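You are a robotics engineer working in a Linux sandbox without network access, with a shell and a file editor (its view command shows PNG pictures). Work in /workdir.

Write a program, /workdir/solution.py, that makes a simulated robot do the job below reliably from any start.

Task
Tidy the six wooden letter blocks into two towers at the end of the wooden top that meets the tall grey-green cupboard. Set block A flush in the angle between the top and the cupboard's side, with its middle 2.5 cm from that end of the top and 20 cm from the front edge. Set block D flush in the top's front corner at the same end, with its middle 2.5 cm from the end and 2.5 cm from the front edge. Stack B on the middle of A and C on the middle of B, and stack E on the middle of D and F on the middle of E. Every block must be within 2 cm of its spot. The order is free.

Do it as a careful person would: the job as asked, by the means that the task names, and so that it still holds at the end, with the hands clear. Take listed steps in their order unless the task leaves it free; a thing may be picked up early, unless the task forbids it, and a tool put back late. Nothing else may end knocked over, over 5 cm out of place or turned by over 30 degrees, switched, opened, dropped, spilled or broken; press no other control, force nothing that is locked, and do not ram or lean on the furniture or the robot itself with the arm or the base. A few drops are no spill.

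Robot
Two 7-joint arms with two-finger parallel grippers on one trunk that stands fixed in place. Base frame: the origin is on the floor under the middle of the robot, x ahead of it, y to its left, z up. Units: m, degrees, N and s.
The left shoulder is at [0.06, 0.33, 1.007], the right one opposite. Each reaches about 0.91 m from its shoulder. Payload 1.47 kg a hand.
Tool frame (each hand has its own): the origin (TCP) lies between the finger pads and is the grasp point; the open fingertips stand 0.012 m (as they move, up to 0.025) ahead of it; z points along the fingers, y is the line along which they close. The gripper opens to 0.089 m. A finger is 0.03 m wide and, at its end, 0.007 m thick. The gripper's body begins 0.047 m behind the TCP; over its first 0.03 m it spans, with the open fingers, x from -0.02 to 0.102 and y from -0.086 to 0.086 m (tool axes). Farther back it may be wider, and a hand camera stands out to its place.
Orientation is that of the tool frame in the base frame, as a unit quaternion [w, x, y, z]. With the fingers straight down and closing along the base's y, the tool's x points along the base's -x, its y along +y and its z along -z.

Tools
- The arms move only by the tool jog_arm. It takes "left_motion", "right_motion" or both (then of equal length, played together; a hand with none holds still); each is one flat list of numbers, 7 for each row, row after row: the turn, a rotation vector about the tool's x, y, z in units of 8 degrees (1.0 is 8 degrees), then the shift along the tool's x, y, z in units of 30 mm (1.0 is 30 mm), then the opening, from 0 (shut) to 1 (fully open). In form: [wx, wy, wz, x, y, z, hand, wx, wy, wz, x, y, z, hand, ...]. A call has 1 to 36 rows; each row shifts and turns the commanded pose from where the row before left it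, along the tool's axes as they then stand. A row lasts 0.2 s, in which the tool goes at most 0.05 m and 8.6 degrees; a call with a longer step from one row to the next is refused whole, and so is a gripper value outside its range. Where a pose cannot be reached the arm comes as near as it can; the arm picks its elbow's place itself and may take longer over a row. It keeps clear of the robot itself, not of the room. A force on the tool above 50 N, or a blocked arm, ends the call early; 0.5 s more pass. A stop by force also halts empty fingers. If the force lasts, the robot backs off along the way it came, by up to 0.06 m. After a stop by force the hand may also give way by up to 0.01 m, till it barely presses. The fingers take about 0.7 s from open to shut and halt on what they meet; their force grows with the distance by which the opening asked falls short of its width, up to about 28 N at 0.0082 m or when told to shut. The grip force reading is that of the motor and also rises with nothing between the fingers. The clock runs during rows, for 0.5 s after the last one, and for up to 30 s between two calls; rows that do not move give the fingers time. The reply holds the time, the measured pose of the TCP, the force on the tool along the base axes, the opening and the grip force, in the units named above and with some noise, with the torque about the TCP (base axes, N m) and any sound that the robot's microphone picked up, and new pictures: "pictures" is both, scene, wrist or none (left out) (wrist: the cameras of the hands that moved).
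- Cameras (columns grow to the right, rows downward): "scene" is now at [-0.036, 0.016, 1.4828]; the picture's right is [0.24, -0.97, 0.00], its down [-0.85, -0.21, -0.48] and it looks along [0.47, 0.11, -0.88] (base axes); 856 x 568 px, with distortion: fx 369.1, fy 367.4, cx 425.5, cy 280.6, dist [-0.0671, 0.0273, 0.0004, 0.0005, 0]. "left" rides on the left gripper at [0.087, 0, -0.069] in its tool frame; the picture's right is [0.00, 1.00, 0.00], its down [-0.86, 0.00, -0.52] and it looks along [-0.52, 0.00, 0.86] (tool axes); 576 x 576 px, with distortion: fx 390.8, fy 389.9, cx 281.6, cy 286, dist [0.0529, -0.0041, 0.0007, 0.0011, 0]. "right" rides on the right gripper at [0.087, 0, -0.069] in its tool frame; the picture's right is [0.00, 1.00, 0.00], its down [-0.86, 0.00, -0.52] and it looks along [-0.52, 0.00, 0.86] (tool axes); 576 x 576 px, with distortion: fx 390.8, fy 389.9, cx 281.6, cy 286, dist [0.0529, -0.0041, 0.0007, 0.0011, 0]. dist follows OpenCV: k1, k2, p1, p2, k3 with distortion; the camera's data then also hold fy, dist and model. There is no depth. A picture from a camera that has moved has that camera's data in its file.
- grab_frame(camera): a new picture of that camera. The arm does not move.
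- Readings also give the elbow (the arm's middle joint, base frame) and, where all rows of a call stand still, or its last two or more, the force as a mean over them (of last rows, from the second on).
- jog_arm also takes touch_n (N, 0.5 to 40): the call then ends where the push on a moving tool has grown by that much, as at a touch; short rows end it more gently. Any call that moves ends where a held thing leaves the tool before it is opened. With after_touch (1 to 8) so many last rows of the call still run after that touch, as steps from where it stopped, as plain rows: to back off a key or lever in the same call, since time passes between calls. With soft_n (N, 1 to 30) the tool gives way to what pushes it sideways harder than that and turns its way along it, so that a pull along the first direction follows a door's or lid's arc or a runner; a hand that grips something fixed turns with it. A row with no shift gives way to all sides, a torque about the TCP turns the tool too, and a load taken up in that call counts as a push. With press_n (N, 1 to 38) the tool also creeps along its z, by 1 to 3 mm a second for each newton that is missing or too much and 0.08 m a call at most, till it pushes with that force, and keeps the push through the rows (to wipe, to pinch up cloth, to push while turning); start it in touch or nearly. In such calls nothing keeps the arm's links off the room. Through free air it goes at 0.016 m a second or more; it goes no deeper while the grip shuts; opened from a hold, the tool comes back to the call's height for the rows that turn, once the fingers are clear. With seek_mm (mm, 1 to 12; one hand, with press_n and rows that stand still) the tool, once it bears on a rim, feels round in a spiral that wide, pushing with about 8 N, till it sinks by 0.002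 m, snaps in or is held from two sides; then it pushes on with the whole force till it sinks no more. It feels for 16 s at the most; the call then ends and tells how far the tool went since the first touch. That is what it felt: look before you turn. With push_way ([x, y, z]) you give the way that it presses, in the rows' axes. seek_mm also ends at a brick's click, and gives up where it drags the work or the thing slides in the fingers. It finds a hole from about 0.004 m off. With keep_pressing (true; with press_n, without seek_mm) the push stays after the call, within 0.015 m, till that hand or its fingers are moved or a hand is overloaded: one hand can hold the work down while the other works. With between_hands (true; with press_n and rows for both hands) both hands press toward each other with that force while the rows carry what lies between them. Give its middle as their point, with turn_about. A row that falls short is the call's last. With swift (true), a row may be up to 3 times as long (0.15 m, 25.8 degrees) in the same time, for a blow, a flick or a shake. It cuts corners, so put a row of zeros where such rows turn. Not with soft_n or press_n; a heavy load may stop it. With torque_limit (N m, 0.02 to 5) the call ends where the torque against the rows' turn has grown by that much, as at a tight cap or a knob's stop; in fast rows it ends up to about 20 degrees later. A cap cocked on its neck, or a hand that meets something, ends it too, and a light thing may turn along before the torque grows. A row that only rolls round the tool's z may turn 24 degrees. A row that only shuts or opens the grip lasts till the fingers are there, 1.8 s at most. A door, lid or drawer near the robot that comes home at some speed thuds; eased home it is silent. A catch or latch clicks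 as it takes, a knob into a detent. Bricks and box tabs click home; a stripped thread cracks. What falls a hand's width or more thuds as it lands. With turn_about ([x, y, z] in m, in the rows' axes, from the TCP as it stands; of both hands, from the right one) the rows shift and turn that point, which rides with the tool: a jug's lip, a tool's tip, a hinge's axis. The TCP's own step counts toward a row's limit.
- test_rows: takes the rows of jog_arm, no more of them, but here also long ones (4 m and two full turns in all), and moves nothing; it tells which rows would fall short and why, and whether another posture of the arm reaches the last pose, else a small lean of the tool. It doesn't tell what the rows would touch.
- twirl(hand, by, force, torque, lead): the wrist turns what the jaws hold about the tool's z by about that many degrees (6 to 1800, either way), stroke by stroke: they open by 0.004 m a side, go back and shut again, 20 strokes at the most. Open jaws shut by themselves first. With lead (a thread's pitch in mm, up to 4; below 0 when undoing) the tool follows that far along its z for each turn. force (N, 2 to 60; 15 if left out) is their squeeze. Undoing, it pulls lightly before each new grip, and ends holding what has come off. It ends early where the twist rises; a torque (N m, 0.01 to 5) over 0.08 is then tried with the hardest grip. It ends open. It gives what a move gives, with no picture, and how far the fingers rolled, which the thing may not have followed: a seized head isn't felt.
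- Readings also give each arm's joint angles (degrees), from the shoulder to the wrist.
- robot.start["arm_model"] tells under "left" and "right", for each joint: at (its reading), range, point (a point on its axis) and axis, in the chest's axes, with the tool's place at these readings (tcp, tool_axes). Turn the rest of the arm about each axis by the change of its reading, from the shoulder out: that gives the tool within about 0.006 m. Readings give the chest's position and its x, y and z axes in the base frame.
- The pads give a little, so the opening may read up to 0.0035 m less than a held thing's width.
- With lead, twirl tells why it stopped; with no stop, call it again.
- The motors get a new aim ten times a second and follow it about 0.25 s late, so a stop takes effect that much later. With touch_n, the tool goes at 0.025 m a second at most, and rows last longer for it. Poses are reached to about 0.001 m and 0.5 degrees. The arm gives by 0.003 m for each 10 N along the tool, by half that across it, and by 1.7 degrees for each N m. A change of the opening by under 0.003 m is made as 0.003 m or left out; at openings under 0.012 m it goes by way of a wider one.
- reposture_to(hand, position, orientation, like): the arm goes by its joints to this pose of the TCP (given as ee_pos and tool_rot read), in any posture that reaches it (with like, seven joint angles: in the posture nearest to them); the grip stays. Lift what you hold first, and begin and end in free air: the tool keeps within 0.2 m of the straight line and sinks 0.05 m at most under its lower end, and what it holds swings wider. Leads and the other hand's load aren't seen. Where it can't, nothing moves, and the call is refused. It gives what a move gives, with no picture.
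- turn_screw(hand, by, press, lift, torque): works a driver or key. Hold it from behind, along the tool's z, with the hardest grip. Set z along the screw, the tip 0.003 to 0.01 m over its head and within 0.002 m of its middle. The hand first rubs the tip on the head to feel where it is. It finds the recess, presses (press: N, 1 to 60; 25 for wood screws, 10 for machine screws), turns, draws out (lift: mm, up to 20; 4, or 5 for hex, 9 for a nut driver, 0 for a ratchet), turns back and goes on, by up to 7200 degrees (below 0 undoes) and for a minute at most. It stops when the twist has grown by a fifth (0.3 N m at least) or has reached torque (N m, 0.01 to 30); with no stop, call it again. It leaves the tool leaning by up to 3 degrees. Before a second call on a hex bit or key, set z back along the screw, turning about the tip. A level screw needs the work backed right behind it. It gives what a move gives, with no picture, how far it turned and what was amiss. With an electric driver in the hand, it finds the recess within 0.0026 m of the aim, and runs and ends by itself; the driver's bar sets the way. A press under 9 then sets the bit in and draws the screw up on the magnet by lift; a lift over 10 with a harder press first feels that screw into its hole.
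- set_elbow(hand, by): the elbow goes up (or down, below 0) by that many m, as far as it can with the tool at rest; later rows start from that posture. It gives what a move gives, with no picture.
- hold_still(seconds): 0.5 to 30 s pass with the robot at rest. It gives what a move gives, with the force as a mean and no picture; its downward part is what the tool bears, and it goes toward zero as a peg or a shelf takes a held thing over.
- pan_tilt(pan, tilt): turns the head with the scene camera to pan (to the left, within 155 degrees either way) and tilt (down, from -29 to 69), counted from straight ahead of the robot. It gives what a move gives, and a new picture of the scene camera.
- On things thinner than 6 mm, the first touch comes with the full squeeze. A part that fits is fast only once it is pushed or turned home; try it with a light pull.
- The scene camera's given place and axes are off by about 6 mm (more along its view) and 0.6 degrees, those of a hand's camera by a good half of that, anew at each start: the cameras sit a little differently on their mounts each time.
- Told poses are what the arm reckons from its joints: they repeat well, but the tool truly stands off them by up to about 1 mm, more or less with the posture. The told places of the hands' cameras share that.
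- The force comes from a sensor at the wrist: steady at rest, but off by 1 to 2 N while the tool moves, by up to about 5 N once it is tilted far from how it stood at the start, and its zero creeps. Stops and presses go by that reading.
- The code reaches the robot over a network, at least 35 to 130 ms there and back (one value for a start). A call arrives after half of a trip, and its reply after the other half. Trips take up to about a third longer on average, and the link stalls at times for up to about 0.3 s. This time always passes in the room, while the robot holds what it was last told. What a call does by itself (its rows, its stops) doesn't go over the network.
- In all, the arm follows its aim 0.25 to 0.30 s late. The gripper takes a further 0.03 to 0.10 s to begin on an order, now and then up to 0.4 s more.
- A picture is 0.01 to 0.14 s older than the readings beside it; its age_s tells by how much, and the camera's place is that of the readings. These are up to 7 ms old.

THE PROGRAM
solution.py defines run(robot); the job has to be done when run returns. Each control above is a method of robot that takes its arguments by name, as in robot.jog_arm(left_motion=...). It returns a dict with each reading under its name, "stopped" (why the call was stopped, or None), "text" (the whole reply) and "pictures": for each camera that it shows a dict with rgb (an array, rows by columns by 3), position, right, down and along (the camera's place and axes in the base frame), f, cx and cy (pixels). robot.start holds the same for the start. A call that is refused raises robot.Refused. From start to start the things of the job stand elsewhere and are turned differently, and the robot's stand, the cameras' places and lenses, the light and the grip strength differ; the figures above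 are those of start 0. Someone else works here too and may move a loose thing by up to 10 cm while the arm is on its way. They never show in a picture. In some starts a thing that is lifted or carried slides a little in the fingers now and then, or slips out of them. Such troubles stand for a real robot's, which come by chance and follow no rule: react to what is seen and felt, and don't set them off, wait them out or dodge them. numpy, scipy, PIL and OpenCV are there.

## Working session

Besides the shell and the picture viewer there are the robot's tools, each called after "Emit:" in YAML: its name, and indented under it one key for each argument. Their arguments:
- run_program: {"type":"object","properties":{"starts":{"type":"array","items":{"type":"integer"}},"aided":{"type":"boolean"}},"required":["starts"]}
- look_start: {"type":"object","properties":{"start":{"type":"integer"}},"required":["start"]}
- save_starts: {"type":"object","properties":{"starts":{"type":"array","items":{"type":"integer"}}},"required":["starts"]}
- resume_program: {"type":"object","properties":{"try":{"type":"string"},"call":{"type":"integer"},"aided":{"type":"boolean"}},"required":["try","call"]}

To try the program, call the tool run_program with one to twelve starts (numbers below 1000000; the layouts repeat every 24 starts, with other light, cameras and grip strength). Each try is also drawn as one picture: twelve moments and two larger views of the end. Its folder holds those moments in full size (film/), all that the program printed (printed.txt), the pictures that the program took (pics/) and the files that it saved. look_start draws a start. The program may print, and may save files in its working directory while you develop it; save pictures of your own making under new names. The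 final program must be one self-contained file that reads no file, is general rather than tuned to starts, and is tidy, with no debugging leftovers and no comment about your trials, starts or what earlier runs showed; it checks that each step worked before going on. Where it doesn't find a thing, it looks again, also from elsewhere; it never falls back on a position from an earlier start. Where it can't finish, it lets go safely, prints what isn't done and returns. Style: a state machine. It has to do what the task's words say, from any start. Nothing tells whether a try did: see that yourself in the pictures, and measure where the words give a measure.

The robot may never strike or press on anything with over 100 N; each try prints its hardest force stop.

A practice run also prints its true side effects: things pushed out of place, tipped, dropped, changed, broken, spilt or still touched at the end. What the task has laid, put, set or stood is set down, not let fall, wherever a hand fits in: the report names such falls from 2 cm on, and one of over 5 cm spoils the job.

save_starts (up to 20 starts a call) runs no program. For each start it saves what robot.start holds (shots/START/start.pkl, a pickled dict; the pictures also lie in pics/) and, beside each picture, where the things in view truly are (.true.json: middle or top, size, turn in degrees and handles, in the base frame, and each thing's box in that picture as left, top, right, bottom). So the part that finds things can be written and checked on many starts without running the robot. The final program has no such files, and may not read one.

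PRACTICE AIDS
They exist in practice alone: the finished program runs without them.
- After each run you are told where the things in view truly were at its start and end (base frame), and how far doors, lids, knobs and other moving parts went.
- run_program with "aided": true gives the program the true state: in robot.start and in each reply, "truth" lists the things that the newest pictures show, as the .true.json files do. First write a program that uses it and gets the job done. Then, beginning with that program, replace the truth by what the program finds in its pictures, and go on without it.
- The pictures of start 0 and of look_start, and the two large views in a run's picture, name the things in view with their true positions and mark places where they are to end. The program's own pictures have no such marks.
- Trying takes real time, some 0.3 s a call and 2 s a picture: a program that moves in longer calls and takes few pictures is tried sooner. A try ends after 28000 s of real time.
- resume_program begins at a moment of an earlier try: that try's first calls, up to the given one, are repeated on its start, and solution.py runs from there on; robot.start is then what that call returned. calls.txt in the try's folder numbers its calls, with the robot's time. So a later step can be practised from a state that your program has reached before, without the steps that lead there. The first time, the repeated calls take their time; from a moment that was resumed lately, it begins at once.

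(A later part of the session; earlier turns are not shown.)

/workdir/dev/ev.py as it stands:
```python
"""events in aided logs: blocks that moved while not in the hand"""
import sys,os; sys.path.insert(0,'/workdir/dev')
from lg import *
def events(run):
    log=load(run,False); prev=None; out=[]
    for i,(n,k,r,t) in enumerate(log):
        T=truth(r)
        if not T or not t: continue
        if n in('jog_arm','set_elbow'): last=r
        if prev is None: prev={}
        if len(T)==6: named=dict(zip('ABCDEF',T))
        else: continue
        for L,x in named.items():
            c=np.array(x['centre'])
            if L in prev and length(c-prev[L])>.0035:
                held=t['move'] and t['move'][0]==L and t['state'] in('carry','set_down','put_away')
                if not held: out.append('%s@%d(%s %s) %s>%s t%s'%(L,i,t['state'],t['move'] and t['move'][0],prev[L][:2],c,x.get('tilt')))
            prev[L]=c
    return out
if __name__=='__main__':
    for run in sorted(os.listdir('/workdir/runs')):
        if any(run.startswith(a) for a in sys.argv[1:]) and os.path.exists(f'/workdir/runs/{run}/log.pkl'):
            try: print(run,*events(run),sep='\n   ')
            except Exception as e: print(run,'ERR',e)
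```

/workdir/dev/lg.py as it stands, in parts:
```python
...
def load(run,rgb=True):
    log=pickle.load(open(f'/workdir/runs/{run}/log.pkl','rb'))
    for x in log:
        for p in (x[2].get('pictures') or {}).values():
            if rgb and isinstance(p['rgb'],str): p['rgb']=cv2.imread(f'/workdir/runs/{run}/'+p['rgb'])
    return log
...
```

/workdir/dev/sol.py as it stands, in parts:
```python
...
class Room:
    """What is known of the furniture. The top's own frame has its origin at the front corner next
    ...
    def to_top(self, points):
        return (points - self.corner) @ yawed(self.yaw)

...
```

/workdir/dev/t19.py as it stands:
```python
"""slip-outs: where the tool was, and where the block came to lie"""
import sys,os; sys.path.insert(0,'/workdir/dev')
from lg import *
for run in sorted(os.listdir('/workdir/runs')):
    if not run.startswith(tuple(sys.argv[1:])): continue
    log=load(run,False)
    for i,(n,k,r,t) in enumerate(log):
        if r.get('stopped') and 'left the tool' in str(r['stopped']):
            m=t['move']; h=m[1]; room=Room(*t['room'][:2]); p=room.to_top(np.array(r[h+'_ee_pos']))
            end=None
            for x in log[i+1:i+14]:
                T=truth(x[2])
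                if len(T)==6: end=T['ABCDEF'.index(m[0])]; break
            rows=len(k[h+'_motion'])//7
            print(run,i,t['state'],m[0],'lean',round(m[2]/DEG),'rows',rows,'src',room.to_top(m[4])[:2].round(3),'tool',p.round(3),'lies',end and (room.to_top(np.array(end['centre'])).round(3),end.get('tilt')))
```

Emit:
run_program:
  starts: [24,25,29,30,31,32,33,34,35,36,37,38]
  aided: true

```text
start 24: the program ran to its end; ended at 246 s after 109 calls; force stops 0; side effects: none; picture: runs/019_start24/film.png
truly, at the start (base frame, m): letter block middle [0.55, 0.247, 0.87], turned 90.0 degrees; letter block middle [0.55, 0.067, 0.87], turned 90.0 degrees; letter block middle [0.429, 0.074, 0.87], turned -12.0 degrees; letter block middle [0.43, 0.247, 0.87], turned 90.0 degrees; letter block middle [0.542, 0.138, 0.87], turned 111.0 degrees; letter block middle [0.428, 0.159, 0.87], turned -123.0 degrees; used nappy middle [0.46, 0.4, 0.877]; wipes warmer lid middle [0.739, 0.11, 0.959], turned to -0.0 degrees (shut 0.0, open 105.0); wipes warmer power button middle [0.661, 0.18, 0.87], slid to -0.0 (shut 0.0, open 0.002); wipes warmer middle [0.738, 0.11, 0.901], turned -90.0 degrees; baby scale tare button middle [0.544, 0.53, 0.877], slid to -0.0 (shut 0.0, open 0.002); linen cupboard door middle [0.488, -0.434, 1.07], turned to 0.0 degrees (shut 0.0, open 100.0); fresh nappy middle [0.45, 0.58, 0.861]
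truly, at the end (base frame, m): letter block middle [0.557, -0.146, 0.87], turned -90.0 degrees; letter block middle [0.557, -0.146, 0.91], turned 90.0 degrees; letter block middle [0.556, -0.146, 0.95], turned 0.0 degrees; letter block middle [0.382, -0.148, 0.87], turned 90.0 degrees; letter block middle [0.382, -0.148, 0.91], turned 90.0 degrees; letter block middle [0.382, -0.148, 0.95], turned -180.0 degrees; linen cupboard door middle [0.488, -0.434, 1.07], turned to 0.0 degrees (shut 0.0, open 100.0); used nappy middle [0.46, 0.4, 0.877]; fresh nappy middle [0.45, 0.58, 0.861]; baby scale tare button middle [0.544, 0.53, 0.877], slid to -0.0 (shut 0.0, open 0.002)
truly, parts that move: wipes warmer lid turns from 0 (shut) to 105 (open) degrees: -0 at the start, -0 to -0 on the way, -0 at the end; wipes warmer power button slides from 0 (shut) to 2 (open) mm: -0 at the start, -0 to -0 on the way, -0 at the end; baby scale tare button slides from 0 (shut) to 2 (open) mm: -0 at the start, -0 to -0 on the way, -0 at the end; linen cupboard door turns from 0 (shut) to 100 (open) degrees: 0 at the start, 0 to 0 on the way, 0 at the end; bath thermometer power button slides from 0 (shut) to 2 (open) mm: -0 at the start, -0 to -0 on the way, -0 at the end; cleaning cupboard door turns from 0 (shut) to 100 (open) degrees: 0 at the start, 0 to 0 on the way, 0 at the end
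room [ 0.3565 -0.1725  0.8499] 0.04 0.11 ABCDEF
38 A:l l26 h-90>90 
48 B:l l26 h90>90 
59 C:l l26 h78>90 
70 D:l l0 h-90>-90 
80 E:l l0 h111>90 
92 F:l l0 h-123>-180 
Both towers stand.
cpu 36

start 25: the program ran to its end; ended at 260 s after 114 calls; force stops 0; side effects: none; picture: runs/019_start25/film.png
truly, at the start (base frame, m): letter block middle [0.602, 0.294, 0.87], turned -107.0 degrees; letter block middle [0.6, 0.101, 0.87], turned 90.0 degrees; letter block middle [0.496, 0.099, 0.87], turned -170.0 degrees; letter block middle [0.48, 0.281, 0.87], turned 90.0 degrees; letter block middle [0.61, 0.191, 0.87], turned 90.0 degrees; letter block middle [0.509, 0.198, 0.87], turned 137.0 degrees; bath thermometer power button middle [0.49, 0.745, 0.875], slid to -0.0 (shut 0.0, open 0.002); bath thermometer middle [0.49, 0.786, 0.862], turned 90.0 degrees; fresh nappy middle [0.5, 0.58, 0.861]; baby scale tare button middle [0.594, 0.53, 0.877], slid to -0.0 (shut 0.0, open 0.002); used nappy middle [0.51, 0.4, 0.877]; linen cupboard door middle [0.538, -0.434, 1.07], turned to 0.0 degrees (shut 0.0, open 100.0)
truly, at the end (base frame, m): letter block middle [0.606, -0.147, 0.87], turned 90.0 degrees; letter block middle [0.607, -0.146, 0.91], turned 90.0 degrees; letter block middle [0.608, -0.147, 0.95], turned -180.0 degrees; letter block middle [0.432, -0.149, 0.87], turned 0.0 degrees; letter block middle [0.433, -0.15, 0.91], turned 90.0 degrees; letter block middle [0.432, -0.149, 0.95], turned 90.0 degrees; linen cupboard door middle [0.538, -0.434, 1.07], turned to 0.0 degrees (shut 0.0, open 100.0); used nappy middle [0.51, 0.4, 0.877]; fresh nappy middle [0.5, 0.58, 0.861]; baby scale tare button middle [0.594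, 0.53, 0.877], slid to -0.0 (shut 0.0, open 0.002)
truly, parts that move: bath thermometer power button slides from 0 (shut) to 2 (open) mm: -0 at the start, -0 to -0 on the way, -0 at the end; baby scale tare button slides from 0 (shut) to 2 (open) mm: -0 at the start, -0 to -0 on the way, -0 at the end; linen cupboard door turns from 0 (shut) to 100 (open) degrees: 0 at the start, 0 to 0 on the way, 0 at the end; wipes warmer power button slides from 0 (shut) to 2 (open) mm: -0 at the start, -0 to -0 on the way, -0 at the end; wipes warmer lid turns from 0 (shut) to 105 (open) degrees: -0 at the start, -0 to -0 on the way, -0 at the end; top care drawer slides from 0 (shut) to 376 (open) mm: 0 at the start, 0 to 0 on the way, 0 at the end; cleaning cupboard door turns from 0 (shut) to 100 (open) degrees: 0 at the start, 0 to 0 on the way, 0 at the end
room [ 0.4062 -0.1735  0.849 ] -0.07 0.104 ABCDEF
38 A:l l26 h-107>90 
49 B:l l26 h90>90 
60 C:l l40 h100>90 
71 D:l l0 h0>-90 
81 E:l l0 h90>90 
93 F:l l0 h-132>180 
95 approach>SEARCH
97 search>CHOOSE
97 F:l l0 h-130>180 
Both towers stand.
cpu 41

start 29: the program ran to its end; ended at 975 s after 264 calls; force stops 0; side effects: letter block is still touched; picture: runs/019_start29/film.png
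truly, at the start (base frame, m): letter block middle [0.612, 0.288, 0.87], turned -88.0 degrees; letter block middle [0.598, 0.124, 0.87], turned 105.0 degrees; letter block middle [0.477, 0.124, 0.87], turned 167.0 degrees; letter block middle [0.48, 0.29, 0.87], turned 90.0 degrees; letter block middle [0.61, 0.2, 0.87], turned 90.0 degrees; letter block middle [0.497, 0.218, 0.87], turned 172.0 degrees; used nappy middle [0.51, 0.4, 0.877]; wipes warmer lid middle [0.789, 0.11, 0.959], turned to -0.0 degrees (shut 0.0, open 105.0); wipes warmer power button middle [0.711, 0.18, 0.87], slid to -0.0 (shut 0.0, open 0.002); wipes warmer middle [0.788, 0.11, 0.901], turned -90.0 degrees; baby scale tare button middle [0.594, 0.53, 0.877], slid to -0.0 (shut 0.0, open 0.002); fresh nappy middle [0.5, 0.58, 0.861]; linen cupboard door middle [0.538, -0.434, 1.07], turned to 0.0 degrees (shut 0.0, open 100.0)
truly, at the end (base frame, m): 
truly, parts that move: wipes warmer lid turns from 0 (shut) to 105 (open) degrees: -0 at the start, -0 to -0 on the way, -0 at the end; wipes warmer power button slides from 0 (shut) to 2 (open) mm: -0 at the start, -0 to -0 on the way, -0 at the end; baby scale tare button slides from 0 (shut) to 2 (open) mm: -0 at the start, -0 to -0 on the way, -0 at the end; linen cupboard door turns from 0 (shut) to 100 (open) degrees: 0 at the start, 0 to 0 on the way, 0 at the end; bath thermometer power button slides from 0 (shut) to 2 (open) mm: -0 at the start, -0 to -0 on the way, -0 at the end
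room [ 0.405  -0.1721  0.8504] -0.15 0.081 ABCDEF
38 A:l l26 h-88>90 
49 B:l l26 h105>90 
   [54 jog_arm t=131.8] stopped in row 14 (left hand): the held thing left the tool; the commanded pose is now the measured one
54 carry>DROPPED
57 dropped>CHOOSE
57 choose>SEARCH
67 search>INSPECT
75 inspect {} 1
75 choose>SEARCH
83 search>INSPECT
89 inspect {} 2
89 choose>SEARCH
142 search>INSPECT
145 inspect {} 3
145 choose>SEARCH
200 search>CHOOSE
200 A:r l40 h91>180 [ 0.595 -0.043  0.87 ]
206 grasp>CHOOSE
206 A:r l40 h90>90 
211 grasp>CHOOSE
211 A:l l40 h90>90 
223 A:l l40 h81>90 [ 0.595 -0.043  0.87 ]
228 grasp>CHOOSE
228 A:l l40k14 h81>90 [ 0.595 -0.043  0.87 ]
233 carry>PUT_AWAY
233 put_away>CARRY
234 carry>PUT_AWAY
234 put_away>CARRY
240 A:l l33 h59>90 
   [245 jog_arm t=926.0] stopped in row 5 (left hand): the held thing left the tool; the commanded pose is now the measured one
245 carry>DROPPED
248 dropped>CHOOSE
248 choose>SEARCH
250 search>CHOOSE
250 choose>INSPECT
258 inspect {} 3
258 A:l l33 h59>90 
263 carry>PUT_AWAY
263 put_away>CARRY
264 carry>PUT_AWAY
264 put_away>CARRY
cpu 390

start 30: the program ran to its end; ended at 180 s after 84 calls; force stops 0; side effects: letter block is still touched; picture: runs/019_start30/film.png
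truly, at the start (base frame, m): letter block middle [0.6, 0.204, 0.87], turned 90.0 degrees; letter block middle [0.6, 0.024, 0.87], turned 90.0 degrees; letter block middle [0.475, 0.006, 0.87], turned -146.0 degrees; letter block middle [0.48, 0.204, 0.87], turned 90.0 degrees; letter block middle [0.619, 0.106, 0.87], turned -62.0 degrees; letter block middle [0.497, 0.123, 0.87], turned -169.0 degrees; linen cupboard door middle [0.538, -0.484, 1.07], turned to 0.0 degrees (shut 0.0, open 100.0); bath thermometer power button middle [0.49, 0.695, 0.875], slid to -0.0 (shut 0.0, open 0.002); bath thermometer middle [0.49, 0.736, 0.862], turned 90.0 degrees; fresh nappy middle [0.5, 0.53, 0.861]; baby scale tare button middle [0.594, 0.48, 0.877], slid to -0.0 (shut 0.0, open 0.002); wipes warmer lid middle [0.789, 0.06, 0.959], turned to -0.0 degrees (shut 0.0, open 105.0); used nappy middle [0.51, 0.35, 0.877]
truly, at the end (base frame, m): letter block middle [0.606, -0.197, 0.87], turned -180.0 degrees; weighing top top [0.53, 0.33, 0.85], turned 90.0 degrees; letter block middle [0.607, -0.197, 0.91], turned 91.0 degrees; letter block middle [0.607, -0.197, 0.95], turned -180.0 degrees; letter block middle [0.504, -0.003, 0.872], turned 90.0 degrees; letter block middle [0.619, 0.106, 0.87], turned -62.0 degrees; letter block middle [0.505, 0.085, 0.87], turned -127.0 degrees; wipes warmer power button middle [0.711, 0.13, 0.87], slid to -0.0 (shut 0.0, open 0.002); linen cupboard door middle [0.538, -0.484, 1.07], turned to 0.0 degrees (shut 0.0, open 100.0); wipes warmer middle [0.788, 0.06, 0.901], turned -90.0 degrees; wipes warmer lid middle [0.789, 0.06, 0.959], turned to -0.0 degrees (shut 0.0, open 105.0); used nappy middle [0.51, 0.35, 0.877]; wipes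 warmer cord middle [0.907, -0.056, 0.898]
truly, parts that move: linen cupboard door turns from 0 (shut) to 100 (open) degrees: 0 at the start, 0 to 0 on the way, 0 at the end; bath thermometer power button slides from 0 (shut) to 2 (open) mm: -0 at the start, -0 to -0 on the way, -0 at the end; baby scale tare button slides from 0 (shut) to 2 (open) mm: -0 at the start, -0 to -0 on the way, -0 at the end; wipes warmer lid turns from 0 (shut) to 105 (open) degrees: -0 at the start, -0 to -0 on the way, -0 at the end; wipes warmer power button slides from 0 (shut) to 2 (open) mm: -0 at the start, -0 to -0 on the way, -0 at the end; cleaning cupboard door turns from 0 (shut) to 100 (open) degrees: 0 at the start, 0 to 0 on the way, 0 at the end
room [ 0.4059 -0.2227  0.8501] -0.04 0.064 ABCDEF
38 A:l l26 h0>90 
48 B:l l26 h90>90 
59 C:l l26 h124>90 
70 D:l l26 h-180>180 
77 set_down>PUT_AWAY
77 put_away>CARRY
79 set_down>PUT_AWAY
79 put_away>CARRY
81 set_down>PUT_AWAY
81 put_away>CARRY
83 set_down>PUT_AWAY
84 put_away>DROPPED
cpu 28

start 31: the program ran to its end; ended at 290 s after 120 calls; force stops 0; side effects: none; picture: runs/019_start31/film.png
truly, at the start (base frame, m): letter block middle [0.6, 0.24, 0.87], turned 90.0 degrees; letter block middle [0.6, 0.06, 0.87], turned 90.0 degrees; letter block middle [0.48, 0.06, 0.87], turned 90.0 degrees; letter block middle [0.48, 0.24, 0.87], turned 90.0 degrees; letter block middle [0.593, 0.157, 0.87], turned 54.0 degrees; letter block middle [0.504, 0.169, 0.87], turned -41.0 degrees; used nappy middle [0.51, 0.35, 0.877]; linen cupboard door middle [0.538, -0.484, 1.07], turned to 0.0 degrees (shut 0.0, open 100.0); fresh nappy middle [0.5, 0.53, 0.861]
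truly, at the end (base frame, m): letter block middle [0.605, -0.2, 0.87], turned -90.0 degrees; letter block middle [0.605, -0.2, 0.91], turned 180.0 degrees; letter block middle [0.605, -0.2, 0.95], turned 180.0 degrees; letter block middle [0.431, -0.196, 0.87], turned 90.0 degrees; letter block middle [0.432, -0.197, 0.91], turned 0.0 degrees; letter block middle [0.431, -0.197, 0.95], turned -90.0 degrees; linen cupboard door middle [0.538, -0.484, 1.07], turned to 0.0 degrees (shut 0.0, open 100.0); fresh nappy middle [0.5, 0.53, 0.861]; used nappy middle [0.51, 0.35, 0.877]; baby scale tare button middle [0.594, 0.48, 0.877], slid to -0.0 (shut 0.0, open 0.002); bath thermometer middle [0.49, 0.736, 0.862], turned 90.0 degrees
truly, parts that move: linen cupboard door turns from 0 (shut) to 100 (open) degrees: 0 at the start, 0 to 0 on the way, 0 at the end; bath thermometer power button slides from 0 (shut) to 2 (open) mm: -0 at the start, -0 to -0 on the way, -0 at the end; baby scale tare button slides from 0 (shut) to 2 (open) mm: -0 at the start, -0 to -0 on the way, -0 at the end; wipes warmer power button slides from 0 (shut) to 2 (open) mm: -0 at the start, -0 to -0 on the way, -0 at the end; wipes warmer lid turns from 0 (shut) to 105 (open) degrees: -0 at the start, -0 to -0 on the way, -0 at the end; cleaning cupboard door turns from 0 (shut) to 100 (open) degrees: 0 at the start, 0 to 0 on the way, 0 at the end; top care drawer slides from 0 (shut) to 376 (open) mm: 0 at the start, 0 to 0 on the way, 0 at the end
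room [ 0.4056 -0.2233  0.8498] -0.12 0.114 ABCDEF
38 A:l l26 h-90>90 
49 B:l l33 h-90>90 
55 grasp>CHOOSE
55 choose>SEARCH
57 search>CHOOSE
57 B:l l26 h-2>90 
68 C:l l40 h0>90 
79 D:l l0 h-90>-90 
90 E:l l0 h144>90 
102 F:l l0 h-41>-90 
Both towers stand.
cpu 45

start 32: the program ran to its end; ended at 282 s after 115 calls; force stops 0; side effects: none; picture: runs/019_start32/film.png
truly, at the start (base frame, m): letter block middle [0.659, 0.135, 0.87], turned -94.0 degrees; letter block middle [0.662, -0.041, 0.87], turned -6.0 degrees; letter block middle [0.531, -0.022, 0.87], turned 162.0 degrees; letter block middle [0.53, 0.146, 0.87], turned 90.0 degrees; letter block middle [0.668, 0.058, 0.87], turned 169.0 degrees; letter block middle [0.548, 0.047, 0.87], turned 100.0 degrees; used nappy middle [0.56, 0.3, 0.877]; linen cupboard door middle [0.588, -0.534, 1.07], turned to 0.0 degrees (shut 0.0, open 100.0)
truly, at the end (base frame, m): letter block middle [0.657, -0.249, 0.87], turned 90.0 degrees; letter block middle [0.658, -0.247, 0.91], turned 180.0 degrees; letter block middle [0.659, -0.247, 0.95], turned -180.0 degrees; letter block middle [0.483, -0.247, 0.87], turned 90.0 degrees; letter block middle [0.484, -0.247, 0.91], turned -180.0 degrees; letter block middle [0.484, -0.246, 0.95], turned 90.0 degrees; linen cupboard door middle [0.588, -0.534, 1.07], turned to 0.0 degrees (shut 0.0, open 100.0); fresh nappy middle [0.55, 0.48, 0.861]; used nappy middle [0.56, 0.3, 0.877]; bath thermometer power button middle [0.54, 0.645, 0.875], slid to -0.0 (shut 0.0, open 0.002); bath thermometer middle [0.54, 0.686, 0.862], turned 90.0 degrees; baby scale tare button middle [0.644, 0.43, 0.877], slid to -0.0 (shut 0.0, open 0.002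)
truly, parts that move: linen cupboard door turns from 0 (shut) to 100 (open) degrees: 0 at the start, 0 to 0 on the way, 0 at the end; baby scale tare button slides from 0 (shut) to 2 (open) mm: -0 at the start, -0 to -0 on the way, -0 at the end; bath thermometer power button slides from 0 (shut) to 2 (open) mm: -0 at the start, -0 to -0 on the way, -0 at the end; wipes warmer power button slides from 0 (shut) to 2 (open) mm: -0 at the start, -0 to -0 on the way, -0 at the end; wipes warmer lid turns from 0 (shut) to 105 (open) degrees: -0 at the start, -0 to -0 on the way, -0 at the end; cleaning cupboard door turns from 0 (shut) to 100 (open) degrees: 0 at the start, 0 to 0 on the way, 0 at the end
room [ 0.4571 -0.2729  0.8503] -0.0 0.113 ABCDEF
38 A:r l26 h-94>90 
51 B:r l26 h-96>90 
64 C:r l26 h72>90 
75 D:r l0 h-90>-90 
86 E:r l13 h169>180 
98 F:r l0 h100>90 
Both towers stand.
cpu 40

start 33: the program ran to its end; ended at 431 s after 174 calls; force stops 0; side effects: none; picture: runs/019_start33/film.png
truly, at the start (base frame, m): letter block middle [0.6, 0.307, 0.87], turned 90.0 degrees; letter block middle [0.6, 0.127, 0.87], turned 90.0 degrees; letter block middle [0.48, 0.127, 0.87], turned 90.0 degrees; letter block middle [0.48, 0.307, 0.87], turned 90.0 degrees; letter block middle [0.61, 0.217, 0.87], turned 90.0 degrees; letter block middle [0.504, 0.235, 0.87], turned 154.0 degrees; used nappy middle [0.51, 0.4, 0.877]; baby scale tare button middle [0.594, 0.53, 0.877], slid to -0.0 (shut 0.0, open 0.002); fresh nappy middle [0.5, 0.58, 0.861]; linen cupboard door middle [0.538, -0.434, 1.07], turned to 0.0 degrees (shut 0.0, open 100.0); baby scale middle [0.754, 0.62, 0.901], turned -90.0 degrees; wipes warmer power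 button middle [0.711, 0.18, 0.87], slid to -0.0 (shut 0.0, open 0.002); bath thermometer middle [0.49, 0.786, 0.862], turned 90.0 degrees
truly, at the end (base frame, m): letter block middle [0.607, -0.148, 0.87], turned -90.0 degrees; letter block middle [0.607, -0.147, 0.91], turned 90.0 degrees; letter block middle [0.607, -0.147, 0.95], turned -180.0 degrees; letter block middle [0.432, -0.147, 0.87], turned 90.0 degrees; letter block middle [0.433, -0.147, 0.91], turned 90.0 degrees; letter block middle [0.433, -0.146, 0.95], turned -90.0 degrees; linen cupboard door middle [0.538, -0.434, 1.07], turned to 0.0 degrees (shut 0.0, open 100.0); used nappy middle [0.51, 0.4, 0.877]; fresh nappy middle [0.5, 0.58, 0.861]; baby scale tare button middle [0.594, 0.53, 0.877], slid to -0.0 (shut 0.0, open 0.002)
truly, parts that move: baby scale tare button slides from 0 (shut) to 2 (open) mm: -0 at the start, -0 to -0 on the way, -0 at the end; linen cupboard door turns from 0 (shut) to 100 (open) degrees: 0 at the start, 0 to 0 on the way, 0 at the end; wipes warmer power button slides from 0 (shut) to 2 (open) mm: -0 at the start, -0 to -0 on the way, -0 at the end; wipes warmer lid turns from 0 (shut) to 105 (open) degrees: -0 at the start, -0 to -0 on the way, -0 at the end; bath thermometer power button slides from 0 (shut) to 2 (open) mm: -0 at the start, -0 to -0 on the way, -0 at the end; top care drawer slides from 0 (shut) to 376 (open) mm: 0 at the start, 0 to 0 on the way, 0 at the end; cleaning cupboard door turns from 0 (shut) to 100 (open) degrees: 0 at the start, 0 to 0 on the way, 0 at the end
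room [ 0.4067 -0.1729  0.849 ] 0.03 0.099 ABCDEF
38 A:l l26 h-90>90 
49 B:l l26 h90>90 
60 C:l l26 h0>90 
71 D:l l0 h-90>-180 
77 set_down>PUT_AWAY
77 put_away>CARRY
79 set_down>PUT_AWAY
79 put_away>CARRY
   [80 jog_arm t=183.1] stopped in row 6 (left hand): the held thing left the tool; the commanded pose is now the measured one
80 carry>DROPPED
83 dropped>CHOOSE
83 choose>SEARCH
91 search>INSPECT
99 inspect {'D': -169} 0
99 D:l l33TIP h-169>-90 [ 0.537 -0.043  0.869]
109 choose>INSPECT
117 inspect {} 0
117 D:l l0 h-180>-180 
   [123 jog_arm t=296.4] stopped in row 7 (left hand): the held thing left the tool; the commanded pose is now the measured one
123 carry>DROPPED
126 dropped>CHOOSE
126 choose>INSPECT
136 inspect {} 0
136 D:r l13 h116>90 
146 E:r l26 h-180>-180 
157 F:r l0 h173>-180 
Both towers stand.
cpu 99

start 34: the program ran to its end; ended at 247 s after 109 calls; force stops 0; side effects: none; picture: runs/019_start34/film.png
truly, at the start (base frame, m): letter block middle [0.605, 0.177, 0.87], turned -86.0 degrees; letter block middle [0.6, 0.014, 0.87], turned 90.0 degrees; letter block middle [0.48, 0.014, 0.87], turned 90.0 degrees; letter block middle [0.48, 0.194, 0.87], turned 90.0 degrees; letter block middle [0.605, 0.093, 0.87], turned 50.0 degrees; letter block middle [0.507, 0.095, 0.87], turned -129.0 degrees; used nappy middle [0.51, 0.35, 0.877]; baby scale tare button middle [0.594, 0.48, 0.877], slid to -0.0 (shut 0.0, open 0.002); fresh nappy middle [0.5, 0.53, 0.861]; linen cupboard door middle [0.538, -0.484, 1.07], turned to 0.0 degrees (shut 0.0, open 100.0); wipes warmer power button middle [0.711, 0.13, 0.87], slid to -0.0 (shut 0.0, open 0.002)
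truly, at the end (base frame, m): letter block middle [0.605, -0.199, 0.87], turned 90.0 degrees; letter block middle [0.605, -0.199, 0.91], turned 90.0 degrees; letter block middle [0.604, -0.199, 0.95], turned 90.0 degrees; letter block middle [0.43, -0.198, 0.87], turned 90.0 degrees; letter block middle [0.429, -0.199, 0.91], turned 0.0 degrees; letter block middle [0.429, -0.199, 0.95], turned 180.0 degrees; linen cupboard door middle [0.538, -0.484, 1.07], turned to 0.0 degrees (shut 0.0, open 100.0); fresh nappy middle [0.5, 0.53, 0.861]; used nappy middle [0.51, 0.35, 0.877]; baby scale tare button middle [0.594, 0.48, 0.877], slid to -0.0 (shut 0.0, open 0.002); bath thermometer middle [0.49, 0.736, 0.862], turned 90.0 degrees
truly, parts that move: baby scale tare button slides from 0 (shut) to 2 (open) mm: -0 at the start, -0 to -0 on the way, -0 at the end; linen cupboard door turns from 0 (shut) to 100 (open) degrees: 0 at the start, 0 to 0 on the way, 0 at the end; wipes warmer power button slides from 0 (shut) to 2 (open) mm: -0 at the start, -0 to -0 on the way, -0 at the end; bath thermometer power button slides from 0 (shut) to 2 (open) mm: -0 at the start, -0 to -0 on the way, -0 at the end; wipes warmer lid turns from 0 (shut) to 105 (open) degrees: -0 at the start, -0 to -0 on the way, -0 at the end; cleaning cupboard door turns from 0 (shut) to 100 (open) degrees: 0 at the start, 0 to 0 on the way, 0 at the end
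room [ 0.4062 -0.2231  0.8491] 0.03 0.096 ABCDEF
38 A:l l26 h-85>90 
49 B:l l40 h90>90 
60 C:l l26 h91>90 
71 D:l l0 h-180>-180 
81 E:l l0 h-130>-180 
92 F:l l0 h-129>-180 
Both towers stand.
cpu 39

start 35: the program ran to its end; ended at 229 s after 105 calls; force stops 0; side effects: none; picture: runs/019_start35/film.png
truly, at the start (base frame, m): letter block middle [0.6, 0.18, 0.87], turned 90.0 degrees; letter block middle [0.6, 0.0, 0.87], turned 90.0 degrees; letter block middle [0.48, 0.0, 0.87], turned 90.0 degrees; letter block middle [0.48, 0.18, 0.87], turned 90.0 degrees; letter block middle [0.59, 0.086, 0.87], turned 149.0 degrees; letter block middle [0.497, 0.077, 0.87], turned -114.0 degrees; used nappy middle [0.51, 0.35, 0.877]; baby scale tare button middle [0.594, 0.48, 0.877], slid to -0.0 (shut 0.0, open 0.002); fresh nappy middle [0.5, 0.53, 0.861]; wipes warmer power button middle [0.711, 0.13, 0.87], slid to -0.0 (shut 0.0, open 0.002); linen cupboard door middle [0.538, -0.484, 1.07], turned to 0.0 degrees (shut 0.0, open 100.0)
truly, at the end (base frame, m): letter block middle [0.607, -0.199, 0.87], turned -88.0 degrees; letter block middle [0.607, -0.199, 0.91], turned 90.0 degrees; letter block middle [0.607, -0.198, 0.95], turned 90.0 degrees; letter block middle [0.432, -0.2, 0.87], turned 89.0 degrees; letter block middle [0.429, -0.2, 0.91], turned 89.0 degrees; letter block middle [0.428, -0.199, 0.95], turned 180.0 degrees; linen cupboard door middle [0.538, -0.484, 1.07], turned to 0.0 degrees (shut 0.0, open 100.0); fresh nappy middle [0.5, 0.53, 0.861]; used nappy middle [0.51, 0.35, 0.877]; baby scale tare button middle [0.594, 0.48, 0.877], slid to -0.0 (shut 0.0, open 0.002); bath thermometer power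 button middle [0.49, 0.695, 0.875], slid to -0.0 (shut 0.0, open 0.002); bath thermometer middle [0.49, 0.736, 0.862], turned 90.0 degrees
truly, parts that move: baby scale tare button slides from 0 (shut) to 2 (open) mm: -0 at the start, -0 to -0 on the way, -0 at the end; wipes warmer power button slides from 0 (shut) to 2 (open) mm: -0 at the start, -0 to -0 on the way, -0 at the end; linen cupboard door turns from 0 (shut) to 100 (open) degrees: 0 at the start, 0 to 0 on the way, 0 at the end; wipes warmer lid turns from 0 (shut) to 105 (open) degrees: -0 at the start, -0 to -0 on the way, -0 at the end; bath thermometer power button slides from 0 (shut) to 2 (open) mm: -0 at the start, -0 to -0 on the way, -0 at the end; cleaning cupboard door turns from 0 (shut) to 100 (open) degrees: 0 at the start, 0 to 0 on the way, 0 at the end
room [ 0.4065 -0.2228  0.8505] -0.09 0.106 ABCDEF
38 A:l l26 h-90>90 
48 B:l l26 h90>90 
59 C:l l40 h90>90 
69 D:l l0 h90>90 
78 E:l l0 h-121>180 
88 F:l l0 h-114>180 
Both towers stand.
cpu 38

start 36: the program ran to its end; ended at 243 s after 106 calls; force stops 0; side effects: none; picture: runs/019_start36/film.png
truly, at the start (base frame, m): letter block middle [0.55, 0.282, 0.87], turned 90.0 degrees; letter block middle [0.55, 0.102, 0.87], turned 90.0 degrees; letter block middle [0.416, 0.1, 0.87], turned 178.0 degrees; letter block middle [0.43, 0.282, 0.87], turned 90.0 degrees; letter block middle [0.573, 0.18, 0.87], turned 142.0 degrees; letter block middle [0.44, 0.192, 0.87], turned 90.0 degrees; used nappy middle [0.46, 0.4, 0.877]; linen cupboard door middle [0.488, -0.434, 1.07], turned to 0.0 degrees (shut 0.0, open 100.0); baby scale tare button middle [0.544, 0.53, 0.877], slid to -0.0 (shut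 0.0, open 0.002); fresh nappy middle [0.45, 0.58, 0.861]; wipes warmer lid middle [0.739, 0.11, 0.959], turned to -0.0 degrees (shut 0.0, open 105.0); wipes warmer power button middle [0.661, 0.18, 0.87], slid to -0.0 (shut 0.0, open 0.002)
truly, at the end (base frame, m): letter block middle [0.555, -0.148, 0.87], turned -90.0 degrees; letter block middle [0.556, -0.147, 0.91], turned 90.0 degrees; letter block middle [0.556, -0.147, 0.95], turned -90.0 degrees; letter block middle [0.381, -0.147, 0.87], turned 0.0 degrees; letter block middle [0.383, -0.146, 0.91], turned 90.0 degrees; letter block middle [0.382, -0.147, 0.95], turned 90.0 degrees; linen cupboard door middle [0.488, -0.434, 1.07], turned to 0.0 degrees (shut 0.0, open 100.0); folded bath towel middle [0.674, -0.332, 1.032], turned -90.0 degrees; folded bath towel middle [0.677, -0.329, 0.97], turned -90.0 degrees; wipes warmer lid middle [0.739, 0.11, 0.959], turned to -0.0 degrees (shut 0.0, open 105.0); folded bath towel middle [0.677, -0.333, 0.908], turned -91.0 degrees
truly, parts that move: linen cupboard door turns from 0 (shut) to 100 (open) degrees: 0 at the start, 0 to 0 on the way, 0 at the end; baby scale tare button slides from 0 (shut) to 2 (open) mm: -0 at the start, -0 to -0 on the way, -0 at the end; wipes warmer lid turns from 0 (shut) to 105 (open) degrees: -0 at the start, -0 to -0 on the way, -0 at the end; wipes warmer power button slides from 0 (shut) to 2 (open) mm: -0 at the start, -0 to -0 on the way, -0 at the end; bath thermometer power button slides from 0 (shut) to 2 (open) mm: -0 at the start, -0 to -0 on the way, -0 at the end; cleaning cupboard door turns from 0 (shut) to 100 (open) degrees: 0 at the start, 0 to 0 on the way, 0 at the end
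room [ 0.3548 -0.1719  0.8505] -0.15 0.079 ABCDEF
38 A:l l26 h-90>90 
48 B:l l26 h90>90 
59 C:l l40 h-1>90 
70 D:l l13 h-90>180 
80 E:l l26 h-129>180 
91 F:l l13 h90>90 
Both towers stand.
cpu 48

start 37: the program ran to its end; ended at 268 s after 111 calls; force stops 0; side effects: none; picture: runs/019_start37/film.png
truly, at the start (base frame, m): letter block middle [0.55, 0.26, 0.87], turned 90.0 degrees; letter block middle [0.567, 0.068, 0.87], turned 47.0 degrees; letter block middle [0.43, 0.08, 0.87], turned 90.0 degrees; letter block middle [0.43, 0.26, 0.87], turned 90.0 degrees; letter block middle [0.56, 0.17, 0.87], turned 90.0 degrees; letter block middle [0.45, 0.175, 0.87], turned 5.0 degrees; used nappy middle [0.46, 0.4, 0.877]; wipes warmer power button middle [0.661, 0.18, 0.87], slid to -0.0 (shut 0.0, open 0.002); linen cupboard door middle [0.488, -0.434, 1.07], turned to 0.0 degrees (shut 0.0, open 100.0); baby scale tare button middle [0.544, 0.53, 0.877], slid to -0.0 (shut 0.0, open 0.002); wipes warmer lid middle [0.739, 0.11, 0.959], turned to -0.0 degrees (shut 0.0, open 105.0); fresh nappy middle [0.45, 0.58, 0.861]; wipes warmer middle [0.738, 0.11, 0.901], turned -90.0 degrees
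truly, at the end (base frame, m): letter block middle [0.556, -0.147, 0.87], turned -90.0 degrees; letter block middle [0.555, -0.147, 0.91], turned -90.0 degrees; letter block middle [0.556, -0.147, 0.95], turned -180.0 degrees; letter block middle [0.38, -0.15, 0.87], turned 0.0 degrees; letter block middle [0.381, -0.15, 0.91], turned 90.0 degrees; letter block middle [0.381, -0.15, 0.95], turned 0.0 degrees; linen cupboard door middle [0.488, -0.434, 1.07], turned to 0.0 degrees (shut 0.0, open 100.0); used nappy middle [0.46, 0.4, 0.877]; fresh nappy middle [0.45, 0.58, 0.861]; baby scale tare button middle [0.544, 0.53, 0.877], slid to -0.0 (shut 0.0, open 0.002); folded bath towel middle [0.674, -0.332, 1.032], turned -90.0 degrees; bath thermometer middle [0.44, 0.786, 0.862], turned 90.0 degrees; folded bath towel middle [0.677, -0.329, 0.97], turned -90.0 degrees; folded bath towel middle [0.677, -0.333, 0.908], turned -91.0 degrees
truly, parts that move: wipes warmer power button slides from 0 (shut) to 2 (open) mm: -0 at the start, -0 to -0 on the way, -0 at the end; linen cupboard door turns from 0 (shut) to 100 (open) degrees: 0 at the start, 0 to 0 on the way, 0 at the end; baby scale tare button slides from 0 (shut) to 2 (open) mm: -0 at the start, -0 to -0 on the way, -0 at the end; wipes warmer lid turns from 0 (shut) to 105 (open) degrees: -0 at the start, -0 to -0 on the way, -0 at the end; bath thermometer power button slides from 0 (shut) to 2 (open) mm: -0 at the start, -0 to -0 on the way, -0 at the end; cleaning cupboard door turns from 0 (shut) to 100 (open) degrees: 0 at the start, 0 to 0 on the way, 0 at the end
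room [ 0.355  -0.1735  0.8496] -0.05 0.109 ABCDEF
38 A:l l26 h-90>90 
48 B:l l33 h-130>90 
61 C:l l33 h0>90 
72 D:l l0 h-90>180 
82 E:l l0 h-90>-90 
93 F:l l0 h95>90 
Both towers stand.
cpu 40

start 38: the program ran to its end; ended at 327 s after 141 calls; force stops 0; side effects: none; picture: runs/019_start38/film.png
truly, at the start (base frame, m): letter block middle [0.55, 0.238, 0.87], turned 90.0 degrees; letter block middle [0.533, 0.068, 0.87], turned 83.0 degrees; letter block middle [0.43, 0.058, 0.87], turned 90.0 degrees; letter block middle [0.43, 0.238, 0.87], turned 90.0 degrees; letter block middle [0.56, 0.148, 0.87], turned 90.0 degrees; letter block middle [0.431, 0.134, 0.87], turned 6.0 degrees; linen cupboard door middle [0.488, -0.434, 1.07], turned to 0.0 degrees (shut 0.0, open 100.0); used nappy middle [0.46, 0.4, 0.877]; wipes warmer power button middle [0.661, 0.18, 0.87], slid to -0.0 (shut 0.0, open 0.002); wipes warmer lid middle [0.739, 0.11, 0.959], turned to -0.0 degrees (shut 0.0, open 105.0)
truly, at the end (base frame, m): letter block middle [0.557, -0.149, 0.87], turned 90.0 degrees; letter block middle [0.557, -0.149, 0.91], turned 90.0 degrees; letter block middle [0.557, -0.149, 0.95], turned 90.0 degrees; letter block middle [0.383, -0.148, 0.87], turned 90.0 degrees; letter block middle [0.383, -0.148, 0.91], turned 90.0 degrees; letter block middle [0.383, -0.147, 0.95], turned 0.0 degrees; linen cupboard door middle [0.488, -0.434, 1.07], turned to 0.0 degrees (shut 0.0, open 100.0); used nappy middle [0.46, 0.4, 0.877]; fresh nappy middle [0.45, 0.58, 0.861]; baby scale tare button middle [0.544, 0.53, 0.877], slid to -0.0 (shut 0.0, open 0.002)
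truly, parts that move: linen cupboard door turns from 0 (shut) to 100 (open) degrees: 0 at the start, 0 to 0 on the way, 0 at the end; wipes warmer power button slides from 0 (shut) to 2 (open) mm: -0 at the start, -0 to -0 on the way, -0 at the end; wipes warmer lid turns from 0 (shut) to 105 (open) degrees: -0 at the start, -0 to -0 on the way, -0 at the end; baby scale tare button slides from 0 (shut) to 2 (open) mm: -0 at the start, -0 to -0 on the way, -0 at the end; bath thermometer power button slides from 0 (shut) to 2 (open) mm: -0 at the start, -0 to -0 on the way, -0 at the end; cleaning cupboard door turns from 0 (shut) to 100 (open) degrees: 0 at the start, 0 to 0 on the way, 0 at the end
room [ 0.3562 -0.1732  0.8499] -0.11 0.13 ABCDEF
38 A:l l26 h-90>90 
   [43 jog_arm t=93.0] stopped in row 5 (left hand): the held thing left the tool; the commanded pose is now the measured one
43 carry>DROPPED
46 dropped>CHOOSE
46 choose>INSPECT
54 inspect {} 0
54 A:l l26 h1>90 
64 B:l l40 h82>90 
75 C:l l26 h90>90 
   [80 jog_arm t=175.4] stopped in row 5 (left hand): the held thing left the tool; the commanded pose is now the measured one
80 carry>DROPPED
83 dropped>CHOOSE
83 choose>INSPECT
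91 inspect {} 0
91 C:l l40 h20>90 
102 D:l l0 h-180>180 
113 E:l l0 h90>90 
124 F:l l0 h-174>180 
Both towers stand.
cpu 59
```

```bash
cd /workdir; export OMP_NUM_THREADS=1; python3 dev/ev.py 019_start29 019_start30 019_start33 019_start25 019_start31| cut -c1-150 | head -30; python3 dev/t19.py 019; python3 - <<'E'
import sys; sys.path.insert(0,'/workdir/dev')
from t17 import *
for run,a,b in (('019_start30',71,84),('019_start33',72,81)):
    log=load(run,False)
    for i in range(a,b):
        n,k,r,t=log[i]; room=Room(*t['room'][:2])
        if n=='jog_arm': print(i,t['state'],str(r.get('stopped'))[:50],room.to_top(np.array(r['left_ee_pos'])).round(3),r['left_wrist_force'],r['left_grip_width'],len(k.get('left_motion',[]))//7,room.to_top(t['move'][6]).round(3))
E
```

```text
019_start25
   F@72(approach D) [0.509 0.198]>[0.45  0.123 0.87 ] t0
019_start29
   A@54(carry B) [ 0.606 -0.148]>[ 0.608 -0.159  0.87 ] t0
   B@232(grasp A) [ 0.585 -0.099]>[ 0.591 -0.097  0.87 ] t90
   B@233(carry A) [ 0.591 -0.097]>[ 0.592 -0.089  0.875] t101
   B@234(carry A) [ 0.592 -0.089]>[ 0.592 -0.095  0.87 ] t90
   B@263(carry A) [ 0.592 -0.095]>[ 0.596 -0.104  0.871] t89
019_start30
   F@76(carry D) [0.497 0.123]>[0.505 0.085 0.87 ] t0
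019_start31
   B@53(grasp B) [0.6  0.06]>[0.546 0.054 0.87 ] t0
019_start33
   F@76(carry D) [0.504 0.235]>[0.51  0.149 0.87 ] t0
019_start29 54 carry B lean 26 rows 15 src [0.193 0.295] tool [0.201 0.031 0.111] lies (array([0.178, 0.071, 0.02 ]), 90)
019_start29 245 carry A lean 33 rows 11 src [0.13  0.188] tool [0.156 0.148 0.094] lies (array([0.131, 0.183, 0.02 ]), 0)
019_start33 80 carry D lean 0 rows 6 src [0.073 0.481] tool [0.07  0.19  0.095] lies (array([0.005, 0.154, 0.021]), 90)
019_start33 123 carry D lean 0 rows 11 src [0.131 0.131] tool [0.077 0.079 0.096] lies (array([0.075, 0.074, 0.021]), 90)
019_start38 43 carry A lean 26 rows 32 src [0.193 0.411] tool [0.194 0.391 0.133] lies (array([0.168, 0.433, 0.02 ]), 0)
019_start38 80 carry C lean 26 rows 14 src [0.073 0.231] tool [0.097 0.197 0.113] lies (array([0.112, 0.219, 0.02 ]), 0)
71 approach None [0.07  0.42  0.111] [0.1, 0.0, 0.0] 0.0598 27 [0.025 0.025 0.02 ]
72 approach None [0.066 0.426 0.11 ] [0.0, 0.7, -0.2] 0.0598 26 [0.025 0.025 0.02 ]
74 grasp None [0.067 0.427 0.035] [-0.1, 0.5, 0.1] 0.0598 5 [0.025 0.025 0.02 ]
75 grasp None [0.067 0.427 0.035] [-0.1, 0.8, 0.3] 0.0399 2 [0.025 0.025 0.02 ]
76 carry None [0.018 0.025 0.069] [-0.3, 0.6, -0.5] 0.0399 21 [0.025 0.025 0.02 ]
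77 set_down stopped in row 1 (left hand): the force on the too [0.018 0.024 0.069] [-0.2, 0.7, -0.2] 0.0399 4 [0.025 0.025 0.02 ]
78 carry None [0.062 0.13  0.07 ] [-0.4, 0.5, -0.5] 0.0399 8 [0.07 0.13 0.02]
79 set_down stopped in row 1 (left hand): the force on the too [0.063 0.13  0.068] [-0.2, 0.8, 0.2] 0.0399 4 [0.07 0.13 0.02]
80 carry None [0.063 0.191 0.07 ] [-0.2, 0.3, -0.6] 0.0399 7 [0.07 0.19 0.02]
81 set_down stopped in row 1 (left hand): the force on the too [0.063 0.19  0.068] [-0.4, 0.9, -0.2] 0.0399 4 [0.07 0.19 0.02]
82 carry None [0.093 0.221 0.07 ] [-0.3, 0.7, -0.3] 0.0399 6 [0.1  0.22 0.02]
83 set_down stopped in row 1 (left hand): the force on the too [0.093 0.22  0.068] [-0.5, 0.6, -0.4] 0.0399 4 [0.1  0.22 0.02]
72 approach None [0.074 0.48  0.106] [0.0, -0.3, 0.4] 0.06 25 [0.025 0.025 0.02 ]
74 grasp None [0.073 0.481 0.031] [0.1, -0.1, 0.1] 0.06 5 [0.025 0.025 0.02 ]
75 grasp None [0.074 0.481 0.031] [-0.2, 0.1, 2.4] 0.04 2 [0.025 0.025 0.02 ]
76 carry None [0.025 0.025 0.092] [-0.2, -0.2, -0.4] 0.04 21 [0.025 0.025 0.02 ]
77 set_down stopped in row 2 (left hand): the force on the too [0.025 0.025 0.064] [0.1, -0.1, 0.0] 0.04 5 [0.025 0.025 0.02 ]
78 carry None [0.07  0.13  0.095] [0.2, -0.4, -0.2] 0.04 8 [0.07 0.13 0.02]
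79 set_down stopped in row 2 (left hand): the force on the too [0.07  0.131 0.064] [0.0, -0.1, 0.7] 0.04 5 [0.07 0.13 0.02]
80 carry stopped in row 6 (left hand): the held thing left  [0.07  0.19  0.095] [0.1, 0.0, 0.1] 0.0 6 [0.07 0.19 0.02]
```

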